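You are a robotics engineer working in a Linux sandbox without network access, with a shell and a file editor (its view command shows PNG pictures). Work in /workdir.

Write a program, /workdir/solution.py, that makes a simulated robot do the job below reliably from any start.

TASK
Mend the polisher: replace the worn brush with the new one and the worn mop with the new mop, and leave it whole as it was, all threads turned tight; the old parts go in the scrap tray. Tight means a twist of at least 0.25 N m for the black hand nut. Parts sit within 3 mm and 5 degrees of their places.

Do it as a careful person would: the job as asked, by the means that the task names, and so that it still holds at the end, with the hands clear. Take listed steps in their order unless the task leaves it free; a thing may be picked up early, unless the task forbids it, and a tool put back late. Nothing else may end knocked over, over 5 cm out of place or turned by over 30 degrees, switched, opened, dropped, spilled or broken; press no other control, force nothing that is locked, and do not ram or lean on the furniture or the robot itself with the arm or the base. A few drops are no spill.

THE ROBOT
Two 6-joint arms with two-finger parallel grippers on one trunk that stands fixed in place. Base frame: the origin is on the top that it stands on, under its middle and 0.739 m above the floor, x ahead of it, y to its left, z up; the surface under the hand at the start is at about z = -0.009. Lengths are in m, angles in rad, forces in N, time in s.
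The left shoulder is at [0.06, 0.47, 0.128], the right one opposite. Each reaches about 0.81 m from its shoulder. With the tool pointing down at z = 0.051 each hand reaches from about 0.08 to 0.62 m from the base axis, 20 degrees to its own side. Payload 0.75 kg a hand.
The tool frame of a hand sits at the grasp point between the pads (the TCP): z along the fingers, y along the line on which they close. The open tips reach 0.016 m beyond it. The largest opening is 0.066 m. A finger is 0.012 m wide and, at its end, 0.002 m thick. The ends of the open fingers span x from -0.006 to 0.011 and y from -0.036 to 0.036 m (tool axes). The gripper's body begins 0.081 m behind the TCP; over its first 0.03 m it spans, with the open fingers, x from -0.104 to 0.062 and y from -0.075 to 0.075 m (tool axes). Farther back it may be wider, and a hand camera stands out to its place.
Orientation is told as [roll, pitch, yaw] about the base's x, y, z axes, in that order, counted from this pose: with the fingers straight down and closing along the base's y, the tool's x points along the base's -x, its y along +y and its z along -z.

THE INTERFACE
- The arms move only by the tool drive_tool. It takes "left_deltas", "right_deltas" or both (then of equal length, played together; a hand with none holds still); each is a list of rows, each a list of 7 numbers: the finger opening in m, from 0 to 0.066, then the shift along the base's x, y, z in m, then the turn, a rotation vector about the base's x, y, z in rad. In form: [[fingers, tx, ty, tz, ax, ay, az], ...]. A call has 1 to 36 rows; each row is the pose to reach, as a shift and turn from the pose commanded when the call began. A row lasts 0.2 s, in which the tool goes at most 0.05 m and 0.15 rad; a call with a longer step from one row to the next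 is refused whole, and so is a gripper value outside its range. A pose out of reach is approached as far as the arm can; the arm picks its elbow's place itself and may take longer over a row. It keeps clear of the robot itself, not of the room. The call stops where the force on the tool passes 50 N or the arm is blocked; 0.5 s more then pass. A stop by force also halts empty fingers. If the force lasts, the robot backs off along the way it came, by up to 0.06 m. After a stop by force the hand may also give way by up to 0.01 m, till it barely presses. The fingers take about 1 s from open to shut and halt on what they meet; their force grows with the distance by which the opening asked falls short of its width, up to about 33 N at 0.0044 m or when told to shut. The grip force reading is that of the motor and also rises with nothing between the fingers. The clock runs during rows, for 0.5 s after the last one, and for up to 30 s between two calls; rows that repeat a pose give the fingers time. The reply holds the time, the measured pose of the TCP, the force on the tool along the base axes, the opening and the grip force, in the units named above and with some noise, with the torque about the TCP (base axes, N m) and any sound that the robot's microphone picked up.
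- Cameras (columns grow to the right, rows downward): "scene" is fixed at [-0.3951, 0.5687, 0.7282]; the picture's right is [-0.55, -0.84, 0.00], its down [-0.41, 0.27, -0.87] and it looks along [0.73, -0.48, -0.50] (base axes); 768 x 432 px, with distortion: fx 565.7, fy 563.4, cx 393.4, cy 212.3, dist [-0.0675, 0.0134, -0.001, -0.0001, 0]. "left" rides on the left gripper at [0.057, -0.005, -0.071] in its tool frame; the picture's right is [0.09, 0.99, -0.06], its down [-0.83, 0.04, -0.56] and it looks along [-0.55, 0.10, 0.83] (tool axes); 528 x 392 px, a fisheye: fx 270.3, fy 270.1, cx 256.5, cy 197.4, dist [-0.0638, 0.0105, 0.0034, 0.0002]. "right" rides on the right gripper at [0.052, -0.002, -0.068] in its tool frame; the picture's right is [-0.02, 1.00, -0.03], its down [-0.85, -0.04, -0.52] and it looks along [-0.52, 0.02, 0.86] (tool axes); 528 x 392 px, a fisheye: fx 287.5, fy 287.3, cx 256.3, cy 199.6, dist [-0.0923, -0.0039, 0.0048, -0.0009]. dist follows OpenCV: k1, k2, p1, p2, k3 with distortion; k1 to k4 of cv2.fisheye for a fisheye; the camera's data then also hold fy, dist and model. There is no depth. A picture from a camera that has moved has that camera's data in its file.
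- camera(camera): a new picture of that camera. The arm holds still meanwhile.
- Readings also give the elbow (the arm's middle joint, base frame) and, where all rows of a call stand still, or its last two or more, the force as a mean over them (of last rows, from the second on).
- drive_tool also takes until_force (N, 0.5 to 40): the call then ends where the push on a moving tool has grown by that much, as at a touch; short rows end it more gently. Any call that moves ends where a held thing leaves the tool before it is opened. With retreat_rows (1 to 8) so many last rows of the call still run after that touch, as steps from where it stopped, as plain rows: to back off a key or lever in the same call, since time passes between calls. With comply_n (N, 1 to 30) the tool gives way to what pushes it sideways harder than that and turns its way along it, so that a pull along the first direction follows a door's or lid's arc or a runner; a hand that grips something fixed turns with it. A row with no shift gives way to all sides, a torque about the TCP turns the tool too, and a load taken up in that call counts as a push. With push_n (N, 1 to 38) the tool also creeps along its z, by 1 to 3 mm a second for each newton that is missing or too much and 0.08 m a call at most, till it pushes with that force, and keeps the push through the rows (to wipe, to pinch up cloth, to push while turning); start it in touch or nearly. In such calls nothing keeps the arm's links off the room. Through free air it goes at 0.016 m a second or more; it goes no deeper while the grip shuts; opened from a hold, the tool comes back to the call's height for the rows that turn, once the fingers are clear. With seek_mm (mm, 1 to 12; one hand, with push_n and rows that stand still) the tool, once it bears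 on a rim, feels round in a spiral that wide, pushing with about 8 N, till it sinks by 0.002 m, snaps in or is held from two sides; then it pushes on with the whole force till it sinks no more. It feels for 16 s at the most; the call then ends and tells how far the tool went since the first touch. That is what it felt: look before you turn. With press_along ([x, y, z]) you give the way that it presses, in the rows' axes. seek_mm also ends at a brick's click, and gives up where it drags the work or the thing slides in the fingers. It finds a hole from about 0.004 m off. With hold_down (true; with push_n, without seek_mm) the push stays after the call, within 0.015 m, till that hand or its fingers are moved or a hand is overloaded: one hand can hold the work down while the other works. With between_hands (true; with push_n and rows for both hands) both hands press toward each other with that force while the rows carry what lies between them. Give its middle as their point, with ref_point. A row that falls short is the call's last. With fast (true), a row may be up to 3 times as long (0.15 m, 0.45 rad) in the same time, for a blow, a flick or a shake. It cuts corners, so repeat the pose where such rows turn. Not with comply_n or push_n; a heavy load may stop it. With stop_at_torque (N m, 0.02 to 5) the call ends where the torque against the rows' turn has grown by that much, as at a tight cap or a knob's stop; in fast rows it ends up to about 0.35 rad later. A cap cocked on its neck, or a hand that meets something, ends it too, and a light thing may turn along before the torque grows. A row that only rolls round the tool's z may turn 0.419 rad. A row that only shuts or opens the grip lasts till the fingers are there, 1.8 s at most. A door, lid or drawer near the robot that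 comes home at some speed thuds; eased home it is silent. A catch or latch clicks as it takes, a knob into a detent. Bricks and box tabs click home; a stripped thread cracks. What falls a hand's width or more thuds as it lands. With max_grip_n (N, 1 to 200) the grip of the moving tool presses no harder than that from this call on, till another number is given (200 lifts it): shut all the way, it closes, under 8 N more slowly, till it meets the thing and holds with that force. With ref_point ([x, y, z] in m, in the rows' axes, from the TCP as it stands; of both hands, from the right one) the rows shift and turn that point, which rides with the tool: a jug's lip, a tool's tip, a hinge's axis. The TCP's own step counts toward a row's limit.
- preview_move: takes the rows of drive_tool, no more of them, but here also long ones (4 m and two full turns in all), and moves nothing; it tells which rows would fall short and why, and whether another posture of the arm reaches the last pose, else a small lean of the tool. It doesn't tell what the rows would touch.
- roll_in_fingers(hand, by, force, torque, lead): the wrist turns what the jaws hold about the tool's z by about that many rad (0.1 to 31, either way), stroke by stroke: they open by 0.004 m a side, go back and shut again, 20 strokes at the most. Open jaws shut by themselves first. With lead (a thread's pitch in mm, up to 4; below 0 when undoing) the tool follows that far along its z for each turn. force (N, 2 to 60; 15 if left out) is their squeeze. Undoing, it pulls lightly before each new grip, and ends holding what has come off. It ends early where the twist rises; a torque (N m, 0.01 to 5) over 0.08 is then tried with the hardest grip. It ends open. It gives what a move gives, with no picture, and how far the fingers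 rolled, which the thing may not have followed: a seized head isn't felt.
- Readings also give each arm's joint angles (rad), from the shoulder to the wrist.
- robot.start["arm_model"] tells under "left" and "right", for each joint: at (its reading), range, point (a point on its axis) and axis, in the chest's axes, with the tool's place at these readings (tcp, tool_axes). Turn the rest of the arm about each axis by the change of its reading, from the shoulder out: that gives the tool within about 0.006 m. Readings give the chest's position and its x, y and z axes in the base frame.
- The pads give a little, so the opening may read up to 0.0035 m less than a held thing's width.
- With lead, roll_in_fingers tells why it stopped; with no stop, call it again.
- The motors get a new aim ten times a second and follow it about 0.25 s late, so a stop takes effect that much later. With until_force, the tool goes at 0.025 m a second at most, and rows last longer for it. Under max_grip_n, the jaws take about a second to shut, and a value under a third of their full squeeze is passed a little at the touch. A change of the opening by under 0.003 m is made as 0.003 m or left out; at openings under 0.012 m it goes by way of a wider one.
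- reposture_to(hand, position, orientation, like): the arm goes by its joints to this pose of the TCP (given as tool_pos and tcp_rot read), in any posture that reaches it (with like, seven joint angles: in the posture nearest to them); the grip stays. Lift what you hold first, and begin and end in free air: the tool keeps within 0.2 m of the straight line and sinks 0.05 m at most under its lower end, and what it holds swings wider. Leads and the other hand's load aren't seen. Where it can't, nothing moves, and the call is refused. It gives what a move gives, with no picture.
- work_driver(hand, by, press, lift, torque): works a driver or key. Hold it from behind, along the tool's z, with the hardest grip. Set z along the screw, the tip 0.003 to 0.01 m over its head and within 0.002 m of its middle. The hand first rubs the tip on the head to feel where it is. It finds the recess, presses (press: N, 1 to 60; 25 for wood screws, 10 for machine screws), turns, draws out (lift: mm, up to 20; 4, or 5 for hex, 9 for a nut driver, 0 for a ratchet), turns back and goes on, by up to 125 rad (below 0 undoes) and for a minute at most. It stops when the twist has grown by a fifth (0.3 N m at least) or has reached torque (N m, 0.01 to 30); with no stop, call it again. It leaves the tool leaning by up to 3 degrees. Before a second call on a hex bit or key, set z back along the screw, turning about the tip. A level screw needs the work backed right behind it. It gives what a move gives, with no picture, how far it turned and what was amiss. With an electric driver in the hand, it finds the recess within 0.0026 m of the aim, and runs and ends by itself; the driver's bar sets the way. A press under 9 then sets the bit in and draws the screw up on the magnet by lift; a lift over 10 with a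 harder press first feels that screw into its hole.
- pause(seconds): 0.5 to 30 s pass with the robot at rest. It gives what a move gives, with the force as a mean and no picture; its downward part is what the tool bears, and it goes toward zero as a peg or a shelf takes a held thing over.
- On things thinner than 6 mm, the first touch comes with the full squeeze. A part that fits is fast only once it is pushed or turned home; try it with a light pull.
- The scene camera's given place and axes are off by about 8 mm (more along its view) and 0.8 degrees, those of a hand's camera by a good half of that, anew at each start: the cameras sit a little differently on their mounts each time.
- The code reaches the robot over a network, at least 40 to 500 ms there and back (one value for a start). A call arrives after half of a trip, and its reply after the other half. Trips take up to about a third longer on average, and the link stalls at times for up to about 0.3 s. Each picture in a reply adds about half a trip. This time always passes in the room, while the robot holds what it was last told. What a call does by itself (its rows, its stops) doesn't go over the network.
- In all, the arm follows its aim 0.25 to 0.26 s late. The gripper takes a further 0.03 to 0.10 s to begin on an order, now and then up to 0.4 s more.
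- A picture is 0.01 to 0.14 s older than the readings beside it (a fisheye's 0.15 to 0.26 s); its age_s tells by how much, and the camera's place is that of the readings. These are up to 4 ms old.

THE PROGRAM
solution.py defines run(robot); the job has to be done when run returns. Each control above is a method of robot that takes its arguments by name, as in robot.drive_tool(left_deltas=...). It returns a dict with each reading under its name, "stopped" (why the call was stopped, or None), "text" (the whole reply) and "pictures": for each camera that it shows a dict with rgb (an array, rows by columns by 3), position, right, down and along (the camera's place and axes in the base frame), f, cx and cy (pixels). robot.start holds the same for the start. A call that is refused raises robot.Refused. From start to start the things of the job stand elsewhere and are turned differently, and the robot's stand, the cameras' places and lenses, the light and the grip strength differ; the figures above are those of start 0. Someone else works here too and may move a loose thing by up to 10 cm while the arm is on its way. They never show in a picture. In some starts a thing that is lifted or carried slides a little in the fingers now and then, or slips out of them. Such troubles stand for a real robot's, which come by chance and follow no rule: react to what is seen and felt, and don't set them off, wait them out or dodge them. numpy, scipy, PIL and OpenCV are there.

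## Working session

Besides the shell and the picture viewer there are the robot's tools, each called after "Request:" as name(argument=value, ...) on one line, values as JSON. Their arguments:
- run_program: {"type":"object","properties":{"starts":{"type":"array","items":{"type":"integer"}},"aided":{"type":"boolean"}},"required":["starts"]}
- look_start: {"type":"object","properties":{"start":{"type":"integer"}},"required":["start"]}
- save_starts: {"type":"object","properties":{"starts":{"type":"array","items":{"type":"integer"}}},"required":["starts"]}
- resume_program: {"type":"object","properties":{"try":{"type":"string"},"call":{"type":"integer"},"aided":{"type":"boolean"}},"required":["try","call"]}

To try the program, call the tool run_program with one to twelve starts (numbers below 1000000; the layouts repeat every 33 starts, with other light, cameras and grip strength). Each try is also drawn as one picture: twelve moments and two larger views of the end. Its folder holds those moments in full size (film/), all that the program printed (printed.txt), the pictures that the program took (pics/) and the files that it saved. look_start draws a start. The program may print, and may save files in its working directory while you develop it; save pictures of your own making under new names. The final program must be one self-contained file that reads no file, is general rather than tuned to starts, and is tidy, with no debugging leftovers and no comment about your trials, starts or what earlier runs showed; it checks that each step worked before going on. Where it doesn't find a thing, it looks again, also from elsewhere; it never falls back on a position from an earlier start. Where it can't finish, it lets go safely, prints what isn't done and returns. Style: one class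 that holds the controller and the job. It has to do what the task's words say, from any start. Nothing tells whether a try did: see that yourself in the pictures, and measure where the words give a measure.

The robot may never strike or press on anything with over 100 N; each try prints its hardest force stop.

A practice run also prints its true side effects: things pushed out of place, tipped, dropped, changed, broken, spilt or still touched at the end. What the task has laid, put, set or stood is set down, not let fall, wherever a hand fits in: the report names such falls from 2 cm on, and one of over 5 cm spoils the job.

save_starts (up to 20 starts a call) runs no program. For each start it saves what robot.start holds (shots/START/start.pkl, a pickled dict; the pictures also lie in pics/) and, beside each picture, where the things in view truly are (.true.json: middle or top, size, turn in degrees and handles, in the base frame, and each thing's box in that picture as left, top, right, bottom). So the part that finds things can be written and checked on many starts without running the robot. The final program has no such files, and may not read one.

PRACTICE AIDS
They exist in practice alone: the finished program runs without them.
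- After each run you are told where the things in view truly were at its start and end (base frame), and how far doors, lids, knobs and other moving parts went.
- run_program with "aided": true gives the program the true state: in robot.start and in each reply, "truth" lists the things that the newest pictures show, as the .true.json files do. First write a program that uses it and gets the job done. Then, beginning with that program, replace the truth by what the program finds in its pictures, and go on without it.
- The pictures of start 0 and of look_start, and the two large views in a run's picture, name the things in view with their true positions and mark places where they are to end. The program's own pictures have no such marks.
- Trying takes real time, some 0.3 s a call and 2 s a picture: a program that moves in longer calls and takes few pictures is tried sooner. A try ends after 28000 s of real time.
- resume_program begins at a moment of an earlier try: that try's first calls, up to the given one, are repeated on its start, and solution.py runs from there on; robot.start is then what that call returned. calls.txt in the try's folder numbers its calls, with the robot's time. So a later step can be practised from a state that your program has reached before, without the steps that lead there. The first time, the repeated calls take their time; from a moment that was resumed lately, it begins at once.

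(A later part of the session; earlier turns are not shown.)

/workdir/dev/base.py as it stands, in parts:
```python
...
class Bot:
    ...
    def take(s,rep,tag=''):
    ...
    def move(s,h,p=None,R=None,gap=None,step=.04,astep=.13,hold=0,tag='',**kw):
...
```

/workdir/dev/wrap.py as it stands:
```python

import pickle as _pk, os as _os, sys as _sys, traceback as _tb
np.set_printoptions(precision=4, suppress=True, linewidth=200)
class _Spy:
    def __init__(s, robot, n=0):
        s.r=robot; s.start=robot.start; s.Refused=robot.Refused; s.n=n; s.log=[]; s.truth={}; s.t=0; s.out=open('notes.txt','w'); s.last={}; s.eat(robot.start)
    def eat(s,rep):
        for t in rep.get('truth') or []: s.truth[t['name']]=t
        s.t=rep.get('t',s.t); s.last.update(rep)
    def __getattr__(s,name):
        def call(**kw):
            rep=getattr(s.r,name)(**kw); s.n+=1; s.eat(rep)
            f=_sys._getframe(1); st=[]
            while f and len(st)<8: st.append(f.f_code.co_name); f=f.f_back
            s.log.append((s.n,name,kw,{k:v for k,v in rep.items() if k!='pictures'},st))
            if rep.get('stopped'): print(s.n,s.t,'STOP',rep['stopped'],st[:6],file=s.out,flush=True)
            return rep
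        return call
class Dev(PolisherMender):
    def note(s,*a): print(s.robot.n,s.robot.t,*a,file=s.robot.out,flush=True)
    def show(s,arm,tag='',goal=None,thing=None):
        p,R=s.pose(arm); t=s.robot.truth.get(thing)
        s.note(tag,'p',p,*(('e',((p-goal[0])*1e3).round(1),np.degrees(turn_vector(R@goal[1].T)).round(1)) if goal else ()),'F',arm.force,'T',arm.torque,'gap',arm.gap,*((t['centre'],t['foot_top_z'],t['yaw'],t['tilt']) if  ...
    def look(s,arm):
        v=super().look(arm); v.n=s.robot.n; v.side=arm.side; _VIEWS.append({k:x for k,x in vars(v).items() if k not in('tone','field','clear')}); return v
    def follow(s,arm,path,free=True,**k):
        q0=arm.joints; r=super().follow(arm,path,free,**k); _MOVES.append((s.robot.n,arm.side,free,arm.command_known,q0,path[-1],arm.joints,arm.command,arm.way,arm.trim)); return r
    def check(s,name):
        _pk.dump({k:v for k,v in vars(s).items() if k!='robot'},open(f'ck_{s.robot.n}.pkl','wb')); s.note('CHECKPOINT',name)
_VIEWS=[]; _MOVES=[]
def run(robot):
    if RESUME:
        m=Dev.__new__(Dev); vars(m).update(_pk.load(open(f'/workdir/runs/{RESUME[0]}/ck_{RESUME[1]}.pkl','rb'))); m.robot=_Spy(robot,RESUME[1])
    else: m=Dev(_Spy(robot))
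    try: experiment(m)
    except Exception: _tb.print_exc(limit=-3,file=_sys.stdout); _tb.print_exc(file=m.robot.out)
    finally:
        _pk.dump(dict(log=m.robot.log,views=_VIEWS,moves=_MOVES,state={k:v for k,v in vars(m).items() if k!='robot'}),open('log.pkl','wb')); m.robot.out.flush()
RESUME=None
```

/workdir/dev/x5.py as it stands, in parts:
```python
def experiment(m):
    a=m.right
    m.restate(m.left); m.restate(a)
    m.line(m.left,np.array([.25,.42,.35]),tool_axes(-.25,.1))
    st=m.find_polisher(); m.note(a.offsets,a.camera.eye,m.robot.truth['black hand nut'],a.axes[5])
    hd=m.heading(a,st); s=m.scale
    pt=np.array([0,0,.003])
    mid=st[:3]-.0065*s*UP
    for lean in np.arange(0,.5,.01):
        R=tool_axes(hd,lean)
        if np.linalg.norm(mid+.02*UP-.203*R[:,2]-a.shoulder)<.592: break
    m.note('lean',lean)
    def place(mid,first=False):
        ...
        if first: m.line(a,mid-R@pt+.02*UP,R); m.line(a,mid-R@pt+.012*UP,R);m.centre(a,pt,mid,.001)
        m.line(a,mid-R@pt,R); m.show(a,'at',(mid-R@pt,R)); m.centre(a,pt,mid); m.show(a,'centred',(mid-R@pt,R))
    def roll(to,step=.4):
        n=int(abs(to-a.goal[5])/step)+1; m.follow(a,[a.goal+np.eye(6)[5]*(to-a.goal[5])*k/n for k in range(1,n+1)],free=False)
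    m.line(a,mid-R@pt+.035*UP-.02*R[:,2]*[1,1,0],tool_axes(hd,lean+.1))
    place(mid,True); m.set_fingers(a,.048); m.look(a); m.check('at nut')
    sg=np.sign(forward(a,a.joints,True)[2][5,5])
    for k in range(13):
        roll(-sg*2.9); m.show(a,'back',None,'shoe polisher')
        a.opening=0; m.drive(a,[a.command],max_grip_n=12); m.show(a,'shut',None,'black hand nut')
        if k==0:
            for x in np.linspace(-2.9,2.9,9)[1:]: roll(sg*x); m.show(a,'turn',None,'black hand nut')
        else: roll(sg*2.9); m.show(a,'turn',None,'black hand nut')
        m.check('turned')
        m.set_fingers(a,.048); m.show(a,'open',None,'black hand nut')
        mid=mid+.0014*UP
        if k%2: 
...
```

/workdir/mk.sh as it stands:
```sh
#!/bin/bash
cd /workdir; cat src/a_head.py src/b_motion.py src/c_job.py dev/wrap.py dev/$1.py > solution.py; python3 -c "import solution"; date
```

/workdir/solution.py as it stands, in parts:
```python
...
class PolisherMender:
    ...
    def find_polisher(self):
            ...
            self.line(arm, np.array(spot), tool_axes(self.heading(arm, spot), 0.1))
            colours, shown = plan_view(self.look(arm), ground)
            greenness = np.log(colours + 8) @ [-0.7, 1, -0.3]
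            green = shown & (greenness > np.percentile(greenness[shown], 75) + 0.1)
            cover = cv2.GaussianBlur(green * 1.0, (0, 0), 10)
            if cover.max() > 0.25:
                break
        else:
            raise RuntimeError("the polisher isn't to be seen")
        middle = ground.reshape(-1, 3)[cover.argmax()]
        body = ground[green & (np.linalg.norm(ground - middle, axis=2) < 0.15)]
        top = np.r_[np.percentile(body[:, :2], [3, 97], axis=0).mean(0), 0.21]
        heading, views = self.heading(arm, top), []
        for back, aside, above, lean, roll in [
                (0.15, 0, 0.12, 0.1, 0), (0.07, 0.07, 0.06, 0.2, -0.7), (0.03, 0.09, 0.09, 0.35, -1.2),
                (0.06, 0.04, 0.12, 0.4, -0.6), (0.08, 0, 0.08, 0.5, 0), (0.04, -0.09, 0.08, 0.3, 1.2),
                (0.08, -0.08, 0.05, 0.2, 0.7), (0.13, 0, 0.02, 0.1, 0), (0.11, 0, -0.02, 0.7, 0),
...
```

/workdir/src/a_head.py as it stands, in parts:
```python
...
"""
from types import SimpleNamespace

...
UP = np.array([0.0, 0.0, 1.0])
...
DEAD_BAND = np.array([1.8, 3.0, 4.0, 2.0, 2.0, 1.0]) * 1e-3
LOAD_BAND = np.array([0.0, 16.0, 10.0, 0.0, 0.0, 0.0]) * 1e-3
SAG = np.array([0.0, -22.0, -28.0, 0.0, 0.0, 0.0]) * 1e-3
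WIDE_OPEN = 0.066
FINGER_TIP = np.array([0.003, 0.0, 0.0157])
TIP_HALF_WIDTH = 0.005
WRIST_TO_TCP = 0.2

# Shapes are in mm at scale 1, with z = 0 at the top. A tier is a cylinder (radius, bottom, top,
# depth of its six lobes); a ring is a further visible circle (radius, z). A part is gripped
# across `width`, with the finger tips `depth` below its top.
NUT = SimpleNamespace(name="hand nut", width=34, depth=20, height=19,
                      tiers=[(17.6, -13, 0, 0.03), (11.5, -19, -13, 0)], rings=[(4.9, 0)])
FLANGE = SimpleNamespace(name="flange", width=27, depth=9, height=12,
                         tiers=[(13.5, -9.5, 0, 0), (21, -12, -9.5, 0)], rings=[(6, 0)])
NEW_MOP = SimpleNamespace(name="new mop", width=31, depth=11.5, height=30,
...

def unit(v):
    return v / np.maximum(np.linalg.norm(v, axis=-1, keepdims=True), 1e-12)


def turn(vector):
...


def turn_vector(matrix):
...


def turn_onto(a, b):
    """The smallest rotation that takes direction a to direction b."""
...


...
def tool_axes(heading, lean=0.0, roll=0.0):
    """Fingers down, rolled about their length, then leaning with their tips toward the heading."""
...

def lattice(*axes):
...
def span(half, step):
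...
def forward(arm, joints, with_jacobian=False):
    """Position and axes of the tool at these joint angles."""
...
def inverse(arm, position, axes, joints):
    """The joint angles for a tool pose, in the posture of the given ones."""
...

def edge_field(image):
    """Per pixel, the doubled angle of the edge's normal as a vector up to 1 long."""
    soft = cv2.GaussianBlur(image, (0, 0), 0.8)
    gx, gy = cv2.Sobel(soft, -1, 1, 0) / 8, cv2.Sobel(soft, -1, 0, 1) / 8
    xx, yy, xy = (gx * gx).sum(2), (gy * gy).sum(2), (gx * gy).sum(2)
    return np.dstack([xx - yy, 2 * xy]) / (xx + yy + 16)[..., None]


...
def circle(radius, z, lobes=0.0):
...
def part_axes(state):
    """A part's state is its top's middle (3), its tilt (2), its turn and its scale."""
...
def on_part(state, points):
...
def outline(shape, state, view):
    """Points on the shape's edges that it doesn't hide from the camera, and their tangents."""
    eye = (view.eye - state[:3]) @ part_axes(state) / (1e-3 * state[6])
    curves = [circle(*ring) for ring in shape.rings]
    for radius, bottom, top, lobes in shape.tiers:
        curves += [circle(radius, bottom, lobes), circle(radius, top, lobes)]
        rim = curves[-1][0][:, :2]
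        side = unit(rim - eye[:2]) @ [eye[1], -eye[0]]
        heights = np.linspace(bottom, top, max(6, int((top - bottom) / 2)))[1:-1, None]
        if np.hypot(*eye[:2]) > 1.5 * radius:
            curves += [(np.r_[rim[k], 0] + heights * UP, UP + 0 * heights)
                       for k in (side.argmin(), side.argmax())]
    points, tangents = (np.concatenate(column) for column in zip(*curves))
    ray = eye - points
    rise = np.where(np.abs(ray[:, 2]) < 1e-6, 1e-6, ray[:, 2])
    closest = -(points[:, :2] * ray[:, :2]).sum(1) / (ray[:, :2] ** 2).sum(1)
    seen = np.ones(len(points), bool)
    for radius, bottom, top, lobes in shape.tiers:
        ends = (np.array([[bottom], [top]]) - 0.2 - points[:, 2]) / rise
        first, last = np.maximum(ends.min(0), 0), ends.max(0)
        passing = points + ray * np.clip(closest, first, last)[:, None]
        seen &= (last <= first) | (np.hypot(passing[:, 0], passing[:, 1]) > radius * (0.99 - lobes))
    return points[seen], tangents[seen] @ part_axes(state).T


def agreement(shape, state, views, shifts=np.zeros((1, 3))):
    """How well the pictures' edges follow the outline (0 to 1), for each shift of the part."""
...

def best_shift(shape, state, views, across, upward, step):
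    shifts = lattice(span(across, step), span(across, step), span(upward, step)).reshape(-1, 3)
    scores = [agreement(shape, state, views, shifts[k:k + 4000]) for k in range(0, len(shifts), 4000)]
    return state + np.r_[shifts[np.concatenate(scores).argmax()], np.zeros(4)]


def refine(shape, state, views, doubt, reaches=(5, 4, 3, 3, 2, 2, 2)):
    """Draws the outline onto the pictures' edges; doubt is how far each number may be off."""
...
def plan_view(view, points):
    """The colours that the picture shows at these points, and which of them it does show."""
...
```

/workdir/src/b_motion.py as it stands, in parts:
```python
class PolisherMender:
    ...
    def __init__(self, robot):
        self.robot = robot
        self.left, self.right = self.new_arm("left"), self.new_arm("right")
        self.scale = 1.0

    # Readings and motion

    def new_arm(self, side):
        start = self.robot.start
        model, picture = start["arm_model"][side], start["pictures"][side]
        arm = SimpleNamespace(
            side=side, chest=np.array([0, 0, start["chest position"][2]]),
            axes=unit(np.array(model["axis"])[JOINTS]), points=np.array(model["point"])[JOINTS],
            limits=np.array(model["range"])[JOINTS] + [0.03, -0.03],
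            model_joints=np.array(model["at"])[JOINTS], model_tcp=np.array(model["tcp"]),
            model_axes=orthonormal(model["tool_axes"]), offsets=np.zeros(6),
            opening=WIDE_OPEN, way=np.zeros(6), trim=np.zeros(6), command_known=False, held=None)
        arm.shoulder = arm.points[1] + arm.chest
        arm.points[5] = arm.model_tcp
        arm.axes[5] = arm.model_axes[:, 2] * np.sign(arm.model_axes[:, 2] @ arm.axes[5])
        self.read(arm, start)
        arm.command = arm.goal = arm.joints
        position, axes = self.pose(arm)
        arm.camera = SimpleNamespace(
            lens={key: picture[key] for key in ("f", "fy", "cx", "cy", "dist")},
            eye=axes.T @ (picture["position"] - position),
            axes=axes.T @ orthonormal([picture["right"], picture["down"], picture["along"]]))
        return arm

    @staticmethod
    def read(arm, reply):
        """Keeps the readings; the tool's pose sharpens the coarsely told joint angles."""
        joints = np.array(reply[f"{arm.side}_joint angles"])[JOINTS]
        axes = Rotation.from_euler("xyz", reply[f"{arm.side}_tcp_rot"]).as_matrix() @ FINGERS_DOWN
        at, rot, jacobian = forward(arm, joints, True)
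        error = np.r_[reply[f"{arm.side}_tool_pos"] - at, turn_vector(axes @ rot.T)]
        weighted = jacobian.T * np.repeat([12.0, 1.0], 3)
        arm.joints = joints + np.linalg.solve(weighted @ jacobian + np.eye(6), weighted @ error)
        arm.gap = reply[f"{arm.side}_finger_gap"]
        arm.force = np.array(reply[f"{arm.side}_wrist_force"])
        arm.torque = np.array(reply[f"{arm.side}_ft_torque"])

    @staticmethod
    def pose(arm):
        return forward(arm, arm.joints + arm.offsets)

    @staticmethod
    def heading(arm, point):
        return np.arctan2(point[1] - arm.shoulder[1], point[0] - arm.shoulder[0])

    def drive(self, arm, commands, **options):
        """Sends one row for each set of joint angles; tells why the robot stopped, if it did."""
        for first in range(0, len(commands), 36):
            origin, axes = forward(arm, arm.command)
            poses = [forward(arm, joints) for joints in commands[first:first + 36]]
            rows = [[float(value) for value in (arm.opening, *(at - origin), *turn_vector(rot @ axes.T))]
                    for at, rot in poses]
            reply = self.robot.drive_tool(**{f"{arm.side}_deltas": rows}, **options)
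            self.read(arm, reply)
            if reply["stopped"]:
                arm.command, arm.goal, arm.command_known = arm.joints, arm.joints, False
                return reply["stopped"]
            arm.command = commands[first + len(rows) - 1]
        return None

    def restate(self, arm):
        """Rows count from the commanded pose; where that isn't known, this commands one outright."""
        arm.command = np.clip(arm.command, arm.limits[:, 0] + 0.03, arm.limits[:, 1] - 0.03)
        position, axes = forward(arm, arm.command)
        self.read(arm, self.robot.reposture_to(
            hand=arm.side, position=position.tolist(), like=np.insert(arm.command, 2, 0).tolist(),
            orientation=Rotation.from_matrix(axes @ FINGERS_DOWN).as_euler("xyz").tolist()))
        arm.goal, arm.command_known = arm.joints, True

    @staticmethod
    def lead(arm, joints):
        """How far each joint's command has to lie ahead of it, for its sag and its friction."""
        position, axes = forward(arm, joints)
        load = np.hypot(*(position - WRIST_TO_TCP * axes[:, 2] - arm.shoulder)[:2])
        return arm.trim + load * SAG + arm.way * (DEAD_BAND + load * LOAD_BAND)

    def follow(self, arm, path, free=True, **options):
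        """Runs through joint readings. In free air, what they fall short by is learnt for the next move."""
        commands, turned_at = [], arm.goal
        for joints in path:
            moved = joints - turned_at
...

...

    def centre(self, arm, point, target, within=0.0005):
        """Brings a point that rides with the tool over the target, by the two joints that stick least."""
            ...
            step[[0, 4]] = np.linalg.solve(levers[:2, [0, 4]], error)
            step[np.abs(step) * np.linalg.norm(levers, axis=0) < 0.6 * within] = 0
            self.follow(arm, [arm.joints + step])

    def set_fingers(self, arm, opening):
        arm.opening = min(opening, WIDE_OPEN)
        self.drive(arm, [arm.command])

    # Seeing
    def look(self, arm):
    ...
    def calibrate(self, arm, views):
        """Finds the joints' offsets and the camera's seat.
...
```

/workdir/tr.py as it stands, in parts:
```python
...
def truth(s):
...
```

View /workdir/m1.png

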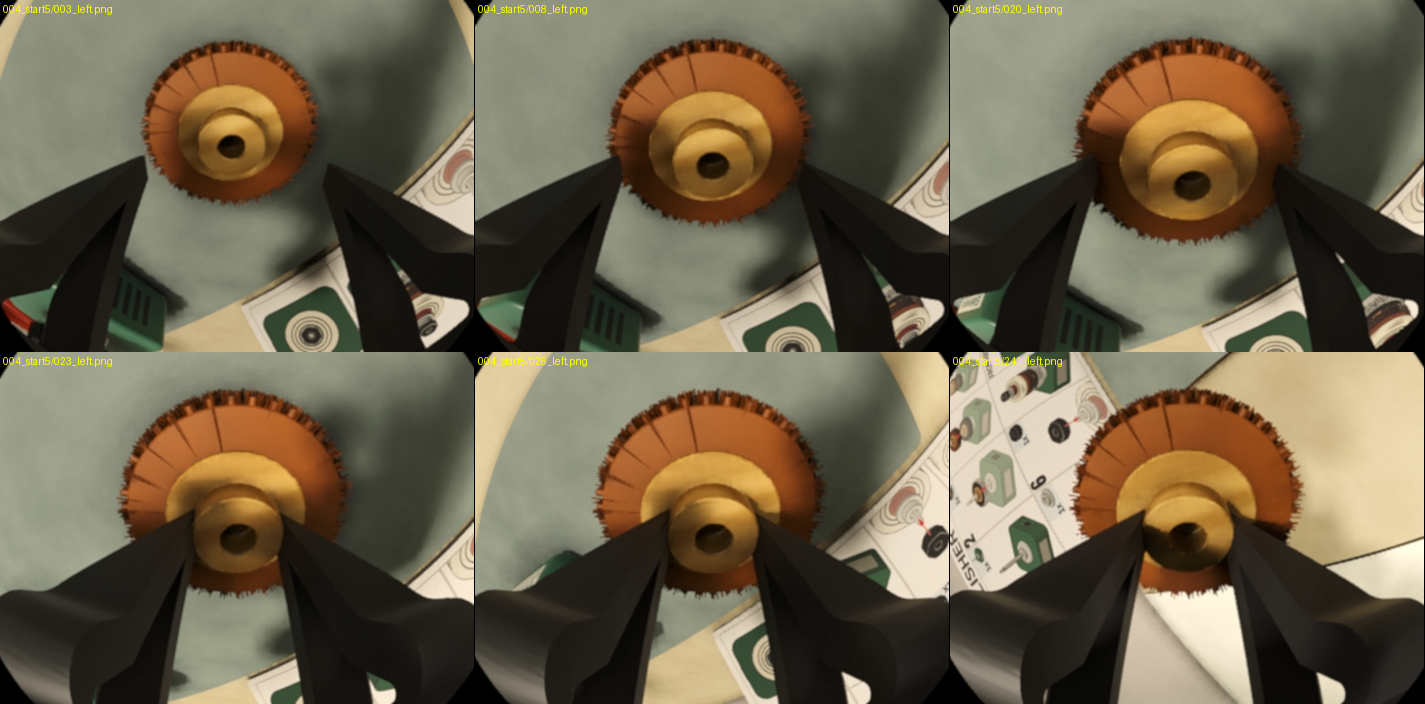

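```bash
cd /workdir && python3 - <<'EOF'
s=open('src/b_motion.py').read()
a=s.index('    @staticmethod\n    def lead'); b=s.index('    def centre')
new='''    @staticmethod
    def lead(arm, joints, way):
        """How far each joint's command has to lie ahead of it, for its sag and its friction."""
        position, axes = forward(arm, joints)
        load = np.hypot(*(position - WRIST_TO_TCP * axes[:, 2] - arm.shoulder)[:2])
        return load * SAG + way * (DEAD_BAND + load * LOAD_BAND) + np.where(way > 0, *arm.trims)

    def follow(self, arm, path, free=True, **options):
        """Runs through joint readings. In free air, what they fall short by is learnt for the next move."""
        commands, turned_at, way = [], arm.goal, np.zeros(6)
        for joints in path:
            moved = joints - turned_at
            way = np.where(np.abs(moved) > LEAST_STEP, np.sign(moved), way)
            turned_at = np.where(moved * way > 0, joints, turned_at)
            commands.append(joints + np.where(way, self.lead(arm, joints, way), arm.command - arm.goal))
        arm.goal = path[-1]
        stopped = self.drive(arm, commands + commands[-1:], **options)
        if free:
            learnt = 0.7 * (arm.goal - arm.joints) * [way > 0, way < 0]
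            arm.trims, arm.goal = np.clip(arm.trims + learnt, -0.012, 0.012), arm.joints
        return stopped

    def route(self, arm, poses, pace=0.03, free=True):
        """Moves the tool in straight lines through these poses."""
        if not arm.command_known:
            self.restate(arm)
        path = [arm.goal + arm.offsets]
        for position, axes in poses:
            at, rot = forward(arm, path[-1])
            shift, twist = position - at, turn_vector(axes @ rot.T)
            count = int(max(np.linalg.norm(shift) / pace, np.linalg.norm(twist) / 0.1)) + 1
            for part in np.arange(1, count + 1) / count:
                path.append(inverse(arm, at + part * shift, turn(part * twist) @ rot, path[-1]))
        stopped = self.follow(arm, np.array(path[1:]) - arm.offsets, free)
        if stopped:
            raise RuntimeError(stopped)

    def line(self, arm, position, axes, pace=0.03, free=True):
        self.route(arm, [(position, axes)], pace, free)

    def shift(self, arm, by, pace=0.01):
        """Moves the tool on where it may touch something; tells how far it stays behind."""
        position, axes = forward(arm, arm.goal + arm.offsets)
        self.line(arm, position + by, axes, pace, free=False)
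        return (position + by - self.pose(arm)[0]) @ unit(by)

    def roll(self, arm, angle, pace=0.39, **options):
        """Turns the wrist alone to this angle, clockwise as seen from above."""
        count = int(abs(angle - arm.goal[5]) / pace) + 1
        path = np.linspace(arm.goal, np.r_[arm.goal[:5], angle], count + 1)[1:]
        return self.follow(arm, path, free=False, **options)

    def lean_for(self, arm, point):
        """How far the fingers lean outward at this point: more where the arm is stretched."""
        heading = self.heading(arm, point)
        lean = np.clip(1.5 * (np.hypot(*(point - arm.shoulder)[:2]) - 0.22), -0.1, arm.easy_lean)
        while lean < 0.8 and EASY_REACH < np.linalg.norm(
                point - WRIST_TO_TCP * tool_axes(heading, lean)[:, 2] - arm.shoulder):
            lean += 0.01
        return lean

    def travel(self, arm, position, axes=None):
        """Goes up, across and down to a pose, round the polisher if that is in the way."""
        if axes is None:
            axes = tool_axes(self.heading(arm, position), self.lean_for(arm, position))
        at, rot = self.pose(arm)
        across = (position - at) * [1, 1, 0]
        height = max(at[2], position[2], CARRY_HEIGHT if np.linalg.norm(across) > 0.05 else 0)
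        poses = [(np.r_[at[:2], height], rot), (np.r_[position[:2], height], axes), (position, axes)]
        if self.spindle is not None and height < self.spindle[2]:
            part = (self.spindle[:3] - at) @ across / (across @ across + 1e-9)
            away = (at + part * across - self.spindle[:3])[:2]
            if 0 < part < 1 and np.linalg.norm(away) < 0.2:
                poses.insert(1, (np.r_[self.spindle[:2] + 0.2 * unit(away), height],
                                 turn(part * turn_vector(axes @ rot.T)) @ rot))
        self.route(arm, poses)

'''
s=s[:a]+new+s[b:]
s=s.replace('''    def set_fingers(self, arm, opening):
        arm.opening = min(opening, WIDE_OPEN)
        self.drive(arm, [arm.command])
''','''    def set_fingers(self, arm, opening, force=200):
        arm.opening, arm.held = min(opening, WIDE_OPEN), None
        self.drive(arm, [arm.command], max_grip_n=force)
''')
s=s.replace('''            self.read(arm, reply)
            if reply["stopped"]:''','''            self.read(arm, reply)
            if arm.gap < 0.015 or "left the tool" in (reply["stopped"] or ""):
                arm.held = None
            if reply["stopped"]:''')
s=s.replace('way=np.zeros(6), trim=np.zeros(6), command_known','easy_lean=easy_lean, trims=np.zeros((2, 6)), command_known')
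s=s.replace('def new_arm(self, side):','def new_arm(self, side, easy_lean):')
s=s.replace('''self.new_arm("left"), self.new_arm("right")
        self.scale = 1.0
''','''self.new_arm("left", 0.3), self.new_arm("right", 0.0)
        self.scale = 1.0
        self.spindle = None
        self.board = 0.0
        self.nut_rise = 0.0
        self.mounted = [BLACK_BRUSH, WORN_BRUSH, WORN_MOP, FLANGE, NUT]
        self.places = {}
''')
s=s.replace("step[np.abs(step) * np.linalg.norm(levers, axis=0) < 0.6 * within] = 0","step[np.abs(step) * np.linalg.norm(levers, axis=0) < 0.7 * within] = 0")
open('src/b_motion.py','w').write(s)

s=open('src/a_head.py').read()
s=s.replace('WIDE_OPEN = 0.066\n','LEAST_STEP = np.array([0.5, 2.0, 2.0, 1.5, 1.0, 1.0]) * 1e-3\nWIDE_OPEN = 0.066\n')
s=s.replace('SAG = np.array([0.0, -22.0, -28.0,','SAG = np.array([0.0, -30.0, -28.0,')
s=s.replace('WRIST_TO_TCP = 0.2\n','''WRIST_TO_TCP = 0.2
EASY_REACH = 0.59
CARRY_HEIGHT = 0.1
BOARD_THICKNESS = 0.009
SPINDLE_HEIGHT = 206.5
THREAD_LENGTH = 7.5
THREAD_PITCH = 1.5
FULL_STROKE = 5.8
''')
a=s.index('# Shapes are'); b=s.index('def unit')
s=s[:a]+'''
@dataclass(eq=False)
class Shape:
    """A round part in mm at scale 1, with z = 0 at its top.

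    A tier is a cylinder (radius, bottom, top, depth of its six lobes), and a ring is a further
    visible circle (radius, z). A mark (radius, z, weight) is a circle that is redder or, with a
    weight below 0, less red than the rest. Tiers that belong to the cover only hide the part.
    """
    name: str
    tiers: tuple
    rings: tuple = ()
    marks: tuple = ()
    cover: tuple = ()

    @property
    def height(self):
        return -self.tiers[-1][1]

    def raised(self, by):
        return Shape(self.name, tuple((r, low + by, high + by, lobes) for r, low, high, lobes in self.tiers),
                     tuple((r, z + by) for r, z in self.rings))


SPINDLE = Shape("spindle", ((4.2, -14.5, 0, 0), (5.6, -90, -14.5, 0)))
NUT = Shape("hand nut", ((17.6, -13, 0, 0.03), (11.5, -19, -13, 0)), ((4.9, 0),))
FLANGE = Shape("flange", ((13.5, -9.5, 0, 0), (21, -12, -9.5, 0)), ((6, 0),))
NEW_MOP = Shape("new mop", ((15.5, -11.6, 0, 0), (47.3, -30, -12, 0)), ((6, 0), (21.2, -11.6)),
                ((18.4, -11.6, 1), (34, -12, -1)))
WORN_MOP = Shape("worn mop", (NEW_MOP.tiers[0], (41.8, -30, -12, 0)), NEW_MOP.rings, NEW_MOP.marks)
NEW_BRUSH = Shape("new brush", ((15.5, -12, 0, 0), (45.8, -34, -13.5, 0)), ((6, 0), (26.9, -12)),
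                  ((36, -13.5, 1), (21, -12, -0.5), (65, -34, -0.5)))
WORN_BRUSH = Shape("worn brush", (NEW_BRUSH.tiers[0], (39, -34, -13.5, 0)), NEW_BRUSH.rings)
BLACK_BRUSH = Shape("black brush", NEW_BRUSH.tiers, NEW_BRUSH.rings)
STACK_BOTTOM = -124.5


def stack_of(parts):
    """The spindle with these parts on it, as one shape with z = 0 at the spindle's tip."""
    seats = STACK_BOTTOM + np.cumsum([part.height for part in parts])
    layers = [SPINDLE] + [part.raised(seat) for part, seat in zip(parts, seats)][-2:]
    return Shape("polisher", sum((layer.tiers for layer in layers), ()), sum((layer.rings for layer in layers), ()))


'''+s[b:]
s=s.replace('from types import','from dataclasses import dataclass\nfrom types import')
s=s.replace('''    for radius, bottom, top, lobes in shape.tiers:
        ends =''','''    for radius, bottom, top, lobes in shape.tiers + shape.cover:
        ends =''')
s=s.replace('''def best_shift(shape, state, views, across, upward, step):
    shifts = lattice(span(across, step), span(across, step), span(upward, step)).reshape(-1, 3)
    scores = [agreement(shape, state, views, shifts[k:k + 4000]) for k in range(0, len(shifts), 4000)]
''','''def colouring(shape, state, views, shifts=np.zeros((1, 3))):
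    """How plainly the pictures show the shape's coloured marks, for each shift of the part."""
    total = np.zeros(len(shifts))
    for radius, z, weight in shape.marks:
        points = on_part(state, circle(radius, z)[0][::3]) + shifts[:, None]
        colours, shown = map(np.array, zip(*(plan_view(view, points) for view in views)))
        total += weight * (redness(colours) * shown).sum((0, 2)) / np.maximum(shown.sum((0, 2)), 8)
    return total


def best_shift(shape, state, views, across, upward, step):
    shifts = lattice(span(across, step), span(across, step), span(upward, step)).reshape(-1, 3)
    scores = [agreement(shape, state, views, some) + 0.3 * colouring(shape, state, views, some)
              for some in np.array_split(shifts, len(shifts) // 4000 + 1)]
''')
s=s.replace('def edge_field(image):','''def redness(colours):
    return np.log((colours[..., 0] + 6) / (colours[..., 1] + 6))


def edge_field(image):''')
open('src/a_head.py','w').write(s)
EOF
cat > src/c_job.py <<'EOF'
    def calibrate_round(self, arm, point):
        """Calibrates the arm on pictures taken from all round a point; returns them."""
        heading, views = self.heading(arm, point), []
        for back, aside, above, lean, roll in [
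                (0.15, 0, 0.12, 0.1, 0), (0.07, 0.07, 0.06, 0.2, -0.7), (0.03, 0.09, 0.09, 0.35, -1.2),
                (0.06, 0.04, 0.12, 0.4, -0.6), (0.08, 0, 0.08, 0.5, 0), (0.04, -0.09, 0.08, 0.3, 1.2),
                (0.08, -0.08, 0.05, 0.2, 0.7), (0.13, 0, 0.02, 0.1, 0), (0.11, 0, -0.02, 0.7, 0),
                (0.05, 0, 0.055, 0.3, 0)]:
            spot = point + turn(heading * UP) @ [-back, aside, above]
            self.line(arm, spot, tool_axes(heading, max(lean, self.lean_for(arm, spot)), roll))
            views.append(self.look(arm))
        return self.calibrate(arm, views)

    def views_from(self, arm, spot):
        """Two pictures from one spot, with the camera swung to either side."""
        self.travel(arm, spot)
        arm.opening, views = WIDE_OPEN, []
        for angle in (-0.75, 0.75):
            self.roll(arm, angle)
            views.append(self.look(arm))
        self.roll(arm, 0)
        return views

    def find_polisher(self):
        """Roughly where the spindle's tip is, going by the polisher's green body."""
        arm = self.right
        ground = lattice(0.35 + span(0.25, 0.004), span(0.35, 0.004), [0.04])[:, :, 0]
        for spot in ([0.22, -0.22, 0.34], [0.25, -0.12, 0.36], [0.32, -0.25, 0.34]):
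            self.travel(arm, np.array(spot), tool_axes(self.heading(arm, spot), 0.15))
            colours, shown = plan_view(self.look(arm), ground)
            greenness = np.log(colours + 8) @ [-0.7, 1, -0.3]
            green = shown & (greenness > np.percentile(greenness[shown], 75) + 0.1)
            cover = cv2.GaussianBlur(green * 1.0, (0, 0), 10)
            if cover.max() > 0.25:
                body = green & (np.linalg.norm(ground - ground.reshape(-1, 3)[cover.argmax()], axis=2) < 0.15)
                return np.r_[np.percentile(ground[body][:, :2], [3, 97], axis=0).mean(0), 1e-3 * SPINDLE_HEIGHT]
        raise RuntimeError("the polisher isn't to be seen")

    def seat(self, part):
        """The state of a part that is on the spindle, or of the next one once it is there."""
        below = self.mounted[:self.mounted.index(part)] if part in self.mounted else self.mounted
        top = STACK_BOTTOM + sum(other.height for other in below) + part.height + self.nut_rise * (part is NUT)
        return np.r_[on_part(self.spindle, top * UP), self.spindle[3:]]

    def fit_stack(self, views, across, upward, scale_doubt=0.0):
        """Fits the spindle and what is on it to the pictures; tells whether they show it."""
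        shape = stack_of([part for part in self.mounted if part is not NUT])
        nut_top = STACK_BOTTOM + sum(part.height for part in self.mounted)
        with_nut = NUT in self.mounted
        if with_nut:
            shape.cover = NUT.raised(nut_top + self.nut_rise).tiers
        state = best_shift(shape, self.spindle, views[::len(views) // 2], across, upward, 0.002)
        state = refine(shape, state, views, [0.01, 0.01, 0.3 * upward, 0, 0, 0, scale_doubt])
        self.note('stack', state, agreement(shape, state, views))
        if agreement(shape, state, views)[0] < 0.25:
            return False
        if with_nut:
            nut = np.r_[on_part(state, nut_top * UP), 0, 0, 0, state[6]]
            rises = np.arange(-1, 18, 0.5)[:, None] * 1e-3 * UP
            turns = np.arange(8) * np.pi / 24
            scores = np.array([agreement(NUT, nut + yaw * np.eye(7)[5], views, rises) for yaw in turns])
            yaw, rise = np.unravel_index(scores.argmax(), scores.shape)
            found = refine(NUT, nut + np.r_[rises[rise], 0, 0, turns[yaw], 0], views,
                           [0, 0, 0.002, 0, 0, 0.1, 0], (3, 2, 2))
            self.note('nut', (found[2] - nut[2]) * 1e3 / state[6], found[5], agreement(NUT, found, views))
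            if agreement(NUT, found, views)[0] < 0.2:
                return False
            self.nut_rise, state[5] = (found[2] - nut[2]) * 1e3 / state[6], found[5]
        self.spindle, self.scale = state, state[6]
        return True

    def check_stack(self):
        """Looks afresh where the spindle is and whether the right parts are on it."""
        views = self.views_from(self.right, self.spindle[:3] + 0.045 * UP)
        if not (self.fit_stack(views, 0.012, 0.002) or self.fit_stack(views, 0.12, 0.002)):
            self.spindle[:2] = self.find_polisher()[:2]
            if not self.fit_stack(self.views_from(self.right, self.spindle[:3] + 0.06 * UP), 0.06, 0.004):
                raise RuntimeError("the spindle doesn't look as it should")

    def survey(self):
        for arm in (self.left, self.right):
            self.rest(arm)
        self.spindle = np.r_[self.find_polisher(), 0, 0, 0, 0.975]
        if not self.fit_stack(self.calibrate_round(self.right, self.spindle[:3]), 0.05, 0.026, 0.03):
            raise RuntimeError("the polisher's spindle isn't to be seen")
        self.board = self.spindle[2] - 1e-3 * self.scale * SPINDLE_HEIGHT
        self.rest(self.right)
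        self.calibrate_round(self.left, np.array([0.33, 0.22, 0.2]))
        self.rest(self.left)

    def rest(self, arm):
        spot = np.array([0.26, 0.85 * arm.shoulder[1], 0.29])
        self.travel(arm, spot, tool_axes(self.heading(arm, spot)))

    def fit_lying(self, part, views, near, across):
        """The state of a part that lies upright near a point, if the pictures show it there."""
        state = np.r_[near[:2], self.board + 1e-3 * self.scale * part.height, 0, 0, 0, self.scale]
        state = best_shift(part, state, views, across, 0.009, 0.003)
        tilts = [(0, 0)] + [0.17 * np.array([np.cos(way), np.sin(way)]) for way in np.arange(6) * np.pi / 3]
        fits = [best_shift(part, np.r_[state[:3], tilt, 0, self.scale], views, 0.003, 0.003, 0.0015) for tilt in tilts]
        state = max(fits, key=lambda fit: agreement(part, fit, views)[0])
        state = refine(part, state, views, [0.005, 0.005, 0.005, 0.1, 0.1, 0.5, 0])
        self.note('lying', part.name, state, agreement(part, state, views), colouring(part, state, views), self.robot.truth.get(NAMES[part.name]))
        coloured = not part.marks or colouring(part, state, views)[0] > 0.25
        return state if coloured and agreement(part, state, views)[0] > 0.3 else None

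    def find_lying(self, arm, part):
        """Finds a part on the table: where it was last, or else from higher up; then from close by."""
        side = np.sign(arm.shoulder[1])
        lookouts = [np.array([x, side * y, 0.25]) for x, y in [(0.24, 0.33), (0.2, 0.2), (0.32, 0.42), (0.34, 0.28)]]
        for lookout in [None] * (part in self.places) + lookouts:
            if lookout is None:
                state = self.places[part]
            else:
                state = self.fit_lying(part, self.views_from(arm, lookout), lookout + [0.06, -0.06 * side, 0], 0.27)
            for _ in range(3):
                if state is None:
                    break
                spot = np.r_[state[:2], self.board + 0.06 + 1e-3 * part.height]
                views = self.views_from(arm, spot)
                state = self.fit_lying(part, views, spot, 0.025)
                if state is not None:
                    self.places[part] = state
                    return state
                state = self.fit_lying(part, views, spot, 0.13)
        raise RuntimeError(f"the {part.name} isn't to be seen lying upright")

    def find_tray(self):
        """The scrap tray's middle, the direction of its length and the pictures that show it."""
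        arm = self.right
        ground = lattice(0.33 + span(0.3, 0.002), -0.33 + span(0.27, 0.002), [self.board + 0.025])[:, :, 0]
        for spot in ([0.26, -0.37, 0.27], [0.33, -0.33, 0.3], [0.22, -0.3, 0.32]):
            views = self.views_from(arm, np.array(spot))
            red = np.any([shown & (redness(colours) > 0.8) for colours, shown in
                          (plan_view(view, ground) for view in views)], 0)
            count, labels = cv2.connectedComponents(red.astype(np.uint8))
            if count > 1:
                patch = ground[labels == 1 + np.bincount(labels.ravel())[1:].argmax()]
                middle, size, angle = cv2.minAreaRect(1e3 * patch[:, :2].astype(np.float32))
                self.note('tray', middle, size, angle, self.robot.truth.get('scrap tray'))
                if 95 < min(size) < 175 and 190 < max(size) < 290:
                    angle = np.radians(angle + 90 * (size[0] < size[1]))
                    return 1e-3 * np.array(middle), np.array([np.cos(angle), np.sin(angle)]), views
        raise RuntimeError("the scrap tray isn't to be seen")

    def free_spot(self, arm, wish, radius):
        """The spot nearest to the wished one with bare table all round it."""
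        views = self.views_from(arm, np.r_[wish + 0.07 * unit(arm.shoulder[:2] - wish) + [0.02, 0], 0.2])
        ground = lattice(0.11 + span(0.13, 0.002), wish[1] + span(0.17, 0.002), [self.board - 0.005])[:, :, 0]
        seen, taken = False, False
        for view in views:
            colours, shown = plan_view(view, ground)
            shade = np.log(cv2.medianBlur(colours, 3) + 6)
            shade = shade - np.median(shade[shown & (np.abs(ground[..., 0] - 0.09) < 0.04)], 0)
            unlike = (np.ptp(shade, axis=2) > 0.17) | (shade.mean(2) < -1)
            seen, taken = seen | shown, taken | shown & unlike
        bare = cv2.medianBlur((seen & ~taken).astype(np.uint8), 3)
        room = 0.002 * cv2.distanceTransform(np.pad(bare, 1), cv2.DIST_L2, 5)[1:-1, 1:-1] - radius
        off = np.linalg.norm(ground[..., :2] - wish, axis=2)
        best = (np.minimum(room, 0.025) - 0.1 * off - (off > 0.08)).argmax()
        self.note('spot', ground.reshape(-1, 3)[best], room.flat[best]); cv2.imwrite(f'bare{self.robot.n}.png', np.hstack([np.dstack([bare * 255] * 3), colours[..., ::-1]]))
        if room.flat[best] < 0:
            raise RuntimeError("there is no free place on the table")
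        return ground.reshape(-1, 3)[best, :2]

    # Handling parts

    def grip_pose(self, part, state, heading, lean):
        """The tool's pose with the fingers round a part's top tier, as deep as they go."""
        axis = part_axes(state)[:, 2]
        axes = turn_onto(UP, axis) @ tool_axes(heading, lean)
        waist = -0.5e-3 * self.scale * part.tiers[0][1]
        depth = 1e-3 * self.scale * (NUT.height - 2) if part is NUT else 2 * waist
        beyond = (depth - waist - TIP_HALF_WIDTH * abs(np.sin(lean))) / np.cos(lean)
        return state[:3] - waist * axis - axes @ (FINGER_TIP - beyond * UP), axes

    def reach_down(self, arm, position, axes, point, within):
        """Comes down from above to a pose, keeping one point of the tool over its place there."""
        riding = axes.T @ (point - position)
        self.travel(arm, position + 0.03 * UP, axes)
        self.line(arm, position + 0.018 * UP, axes, 0.006)
        self.centre(arm, riding, point, within)
        self.shift(arm, (position[2] - self.pose(arm)[0][2] - 0.001) * UP, 0.006)

    def grasp(self, arm, part, state, lean):
        position, axes = self.grip_pose(part, state, self.heading(arm, state), lean)
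        width = 2e-3 * self.scale * part.tiers[0][0]
        arm.opening = width + (0.009 if part is FLANGE else 0.014)
        self.reach_down(arm, position, axes, state[:3], 0.0008)
        if self.pose(arm)[0][2] > position[2] + 0.001:
            self.shift(arm, -0.003 * UP)
        self.show(arm, 'grasp', (position, axes), NAMES[part.name])
        self.set_fingers(arm, 0)
        self.show(arm, 'shut', (position, axes), NAMES[part.name])
        if abs(arm.gap + 0.002 - width) > 0.003:
            raise RuntimeError(f"the fingers didn't get the {part.name}")
        self.hold(arm, part, state)

    def hold(self, arm, part, state):
        """Notes where in the hand a part is: its top, and its axes with y along the fingers' closing."""
        position, axes = self.pose(arm)
        axis = unit(axes.T @ part_axes(state)[:, 2] * [1, 0, 1])
        arm.held = SimpleNamespace(part=part, top=axes.T @ (state[:3] - position) * [1, 0, 1],
                                   axes=np.c_[np.cross([0, 1, 0], axis), [0, 1, 0], axis])

    def check_grip(self, arm):
        """Looks how the held part sits in the fingers now."""
        held, view = arm.held, self.look(arm)
        view.eye, view.axes = held.axes.T @ (arm.camera.eye - held.top), held.axes.T @ arm.camera.axes
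        shifts = lattice(span(0.005, 0.0005), [0], span(0.012, 0.0005)).reshape(-1, 3)
        states = [np.r_[0, 0, 0, 0, tilt, np.pi / 6 * turned, self.scale]
                  for tilt in span(0.2, 0.1) for turned in range(1 + (held.part is NUT))]
        scores = np.array([agreement(held.part, state, [view], shifts) - 0.1 * abs(state[4]) for state in states])
        state, shift = np.unravel_index(scores.argmax(), scores.shape)
        state = refine(held.part, states[state] + np.r_[shifts[shift], np.zeros(4)], [view],
                       [0.002, 0.0003, 0.003, 0.005, 0.05, 0.3, 0], (3, 3, 2, 2, 2))
        self.note('inhand', held.part.name, state * 1e3, agreement(held.part, state, [view]))
        if agreement(held.part, state, [view])[0] < 0.2:
            raise RuntimeError(f"the {held.part.name} doesn't sit right in the fingers")
        held.top, held.axes = held.top + held.axes @ state[:3], held.axes @ turn([state[3], state[4], 0])

    def foot(self, arm):
        """The middle of the held part's underside, in tool axes."""
        return arm.held.top - 1e-3 * self.scale * arm.held.part.height * arm.held.axes[:, 2]

    def upright_pose(self, arm, foot):
        """The tool's pose at which the held part stands upright on this point."""
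        axes = turn((self.heading(arm, foot)) * UP) @ arm.held.axes.T
        return foot - axes @ self.foot(arm), axes

    def let_go(self, arm, height):
        """Opens the fingers a little and draws the hand straight up to this height."""
        self.set_fingers(arm, arm.gap + 0.012)
        position, axes = self.pose(arm)
        self.line(arm, np.r_[position[:2], max(height, position[2] + 0.02)], axes, 0.015)

    def set_down(self, arm, spot, level):
        """Carries the held part to a spot and lowers it till it stands."""
        part = arm.held.part
        position, axes = self.upright_pose(arm, np.r_[spot, level])
        self.travel(arm, position + 0.025 * UP, axes)
        self.line(arm, position + 0.012 * UP, axes, 0.007)
        for step in [0.012] + [0.004] * 6:
            if self.shift(arm, -step * UP, 0.004) > 0.0035:
                break
        self.show(arm, 'set down', (position, axes), NAMES[part.name])
        self.places[part] = spot
        self.let_go(arm, position[2] + 0.04)

    def take_off(self, part):
        """Draws the top part off the spindle."""
        arm = self.right
        self.check_stack()
        clear = self.spindle[:3] + (1e-3 * self.scale * part.height + 0.016) * UP
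        self.grasp(arm, part, self.seat(part), self.lean_for(arm, clear))
        self.draw_up(arm, clear[2])

    def draw_up(self, arm, height):
        position, axes = self.pose(arm)
        for level in np.linspace(position[2] + 0.008, height, int((height - position[2]) / 0.025) + 2):
            self.line(arm, np.r_[position[:2], level], axes, 0.008, free=False)
            self.show(arm, 'up', (np.r_[position[:2], level], axes), 'shoe polisher')
            if self.pose(arm)[0][2] < level - 0.009:
                raise RuntimeError(f"the {self.mounted[-1].name} sticks on the spindle")
        self.mounted.pop()

    def put_on(self, part):
        """Picks a part up from the table and slides it down the spindle to its seat."""
        arm = self.right
        self.check_stack()
        lean = self.lean_for(arm, self.spindle[:3] + (1e-3 * self.scale * part.height + 0.025) * UP)
        self.grasp(arm, part, self.find_lying(arm, part), lean)
        self.shift(arm, 0.012 * UP)
        self.check_grip(arm)
        tip = self.spindle[:3]
        self.travel(arm, *self.upright_pose(arm, tip + 0.022 * UP))
        self.check_grip(arm)
        self.check('over spindle')
        self.line(arm, *self.upright_pose(arm, tip + 0.005 * UP), 0.005)
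        self.centre(arm, self.foot(arm), tip, 0.0004)
        seat = self.seat(part)[2] - 1e-3 * self.scale * part.height
        while True:
            position, axes = self.pose(arm)
            foot = position + axes @ self.foot(arm)
            step = 0.005 if foot[2] > tip[2] - 0.02 else np.clip(foot[2] - seat, 0.004, 0.015)
            lag = self.shift(arm, -step * UP, 0.004)
            self.show(arm, f'down {(foot - tip) * 1e3} lag {lag * 1e3:.1f}', None, NAMES[part.name])
            if lag > 0.005 or foot[2] < seat - 0.006:
                break
        self.note('seat', (seat - tip[2]) * 1e3, self.robot.truth.get('shoe polisher'))
        if foot[2] > seat + 0.004:
            raise RuntimeError(f"the {part.name} doesn't go down the spindle")
        self.mounted.append(part)
        self.let_go(arm, tip[2] + 0.04)

    # The nut

    def over_nut(self, rise):
        """Puts the open fingers round the nut, with the wrist's axis through its head."""
        arm = self.right
        head = on_part(self.seat(NUT), (rise - self.nut_rise - 6.5) * UP)
        axes = tool_axes(self.heading(arm, head), self.lean_for(arm, head + 0.02 * UP))
        arm.opening = 0.048
        self.reach_down(arm, head - 0.003 * axes[:, 2], axes, head, 0.001)

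    def face_nut(self):
        """Looks how high the nut stands, and centres the wrist's axis on it."""
        arm = self.right
        self.roll(arm, 0)
        if not self.fit_stack([self.look(arm)], 0.006, 0):
            raise RuntimeError("the nut isn't on the spindle")
        head = on_part(self.seat(NUT), -6.5 * UP)
        position, axes = self.pose(arm)
        arm.goal = arm.joints
        self.centre(arm, (head - position) @ axes[:, 2] * UP, head, 0.0008)
        self.show(arm, 'faced', None, 'black hand nut')

    def stroke(self, begin, end, force, **options):
        """Turns the nut with the wrist from one angle to another, and lets go of it."""
        arm = self.right
        self.roll(arm, begin)
        self.set_fingers(arm, 0, force)
        stopped = self.roll(arm, end, **options)
        self.show(arm, f'stroke {begin:.2f} {end:.2f}', None, 'black hand nut')
        self.set_fingers(arm, 0.048)
        return stopped

    def unscrew_nut(self):
        arm = self.right
        self.check_stack()
        self.over_nut(0.6 * THREAD_LENGTH)
        self.face_nut()
        self.stroke(0.5, -0.5, 200, pace=0.15)
        for _ in range(14):
            self.face_nut()
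            left = 2 * np.pi * (THREAD_LENGTH - self.nut_rise * self.scale) / THREAD_PITCH
            if left > FULL_STROKE / 2:
                length = min(FULL_STROKE, left - 1)
                self.stroke(length / 2, -length / 2, 12)
                continue
            self.stroke(max(left, 0.9), -0.9, 12)
            self.face_nut()
            self.set_fingers(arm, 0)
            self.hold(arm, NUT, self.seat(NUT))
            position, axes = self.pose(arm)
            arm.goal = arm.joints
            lag = self.shift(arm, 0.007 * UP, 0.003)
            self.show(arm, f'pull {lag}', None, 'black hand nut')
            if lag < 0.004:
                return self.draw_up(arm, position[2] + 0.022)
            self.line(arm, position, axes, free=False)
            self.set_fingers(arm, 0.048)
        raise RuntimeError("the nut doesn't come off")

    # The job

    def park(self, part, wish, take):
        spot = self.free_spot(self.right, np.array(wish), 0.025)
        take()
        self.check('taken')
        self.set_down(self.right, spot, self.board - BOARD_THICKNESS)

    def scrap(self, part, end):
        arm = self.right
        middle, along, _ = self.find_tray()
        self.take_off(part)
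        self.set_down(arm, middle + 0.05 * end * along * np.sign(along[0]), self.board + 0.004)

    def bring(self, part):
        arm = self.left
        self.rest(self.right)
        spot = self.free_spot(arm, np.array([0.11, -0.02]), 0.048)
        state = self.find_lying(arm, part)
        self.grasp(arm, part, state, self.lean_for(arm, state[:3]))
        self.set_down(arm, spot, self.board - BOARD_THICKNESS)
        self.rest(arm)
EOF
python3 - <<'EOF'
s=open('/workdir/dev/wrap.py').read()
s=s.replace("arm.command,arm.way,arm.trim))","arm.command,np.sign(path[-1]-(path[-2] if len(path)>1 else q0))*(np.abs(path[-1]-(path[-3] if len(path)>2 else q0))>.008),arm.trims))")
s=s.replace("class _Spy:","NAMES={'hand nut':'black hand nut','flange':'steel flange','new mop':'new mop','worn mop':'worn mop','new brush':'new brush','worn brush':'worn brush'}\nclass _Spy:")
s=s.replace("def note(s,*a): print(s.robot.n,s.robot.t,*a,","def note(s,*a): print(s.robot.n,s.robot.t,*[(x['centre'],x['foot_top_z'],x['yaw'],x['tilt']) if isinstance(x,dict) else x for x in a],")
s=s.replace("""_pk.dump({k:v for k,v in vars(s).items() if k!='robot'},open(f'ck_{s.robot.n}.pkl','wb')); s.note('CHECKPOINT',name)""","""_P(open(f'ck_{s.robot.n}.pkl','wb')).dump({k:v for k,v in vars(s).items() if k!='robot'}); s.note('CHECKPOINT',name,_tm.strftime('%X'))""")
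s=s.replace("vars(m).update(_pk.load(open(f'/workdir/runs/{RESUME[0]}/ck_{RESUME[1]}.pkl','rb')))","vars(m).update(load(f'/workdir/runs/{RESUME[0]}/ck_{RESUME[1]}.pkl'))")
s=s.replace("_pk.dump(dict(log=m.robot.log,views=_VIEWS,moves=_MOVES,state={k:v for k,v in vars(m).items() if k!='robot'}),open('log.pkl','wb'))","_P(open('log.pkl','wb')).dump(dict(log=m.robot.log,views=_VIEWS,moves=_MOVES,state={k:v for k,v in vars(m).items() if k!='robot'}))")
s=s.replace("import pickle as _pk,","import time as _tm, pickle as _pk,")
s=s.replace("class Dev(","""class _P(_pk.Pickler):
    def persistent_id(s,o): return o.name if isinstance(o,Shape) else None
class _U(_pk.Unpickler):
    def persistent_load(s,n): return [v for v in globals().values() if isinstance(v,Shape) and v.name==n][0]
def load(f): return _U(open(f,'rb')).load()
class Dev(""")
s=s.replace("v.side=arm.side;","v.side=arm.side; v.truth=dict(s.robot.truth); v.by=[f.name for f in _tb.extract_stack()[-6:-1]]; v.mounted=list(s.mounted); v.spindle=s.spindle; v.held=arm.held and SimpleNamespace(**vars(arm.held));")
open('/workdir/dev/wrap.py','w').write(s)
EOF
cat > dev/x6.py <<'EOF'
def experiment(m):
    m.survey(); m.check('surveyed')
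    m.park(NUT,(.11,-.25),m.unscrew_nut); m.check('nut parked')
    m.park(FLANGE,(.11,-.17),lambda:m.take_off(FLANGE)); m.check('flange parked')
    m.scrap(WORN_MOP,1); m.check('mop scrapped')
    m.scrap(WORN_BRUSH,-1); m.check('brush scrapped')
    m.bring(NEW_BRUSH); m.check('brush brought')
    m.put_on(NEW_BRUSH); m.check('brush on')
    m.bring(NEW_MOP); m.check('mop brought')
    m.put_on(NEW_MOP); m.check('mop on')
    m.put_on(FLANGE); m.check('flange on')
    m.nut_rise=7.5
    m.put_on(NUT); m.check('nut on')
    m.check_stack()
EOF
./mk.sh x6
```

```text
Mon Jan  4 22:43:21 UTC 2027
```

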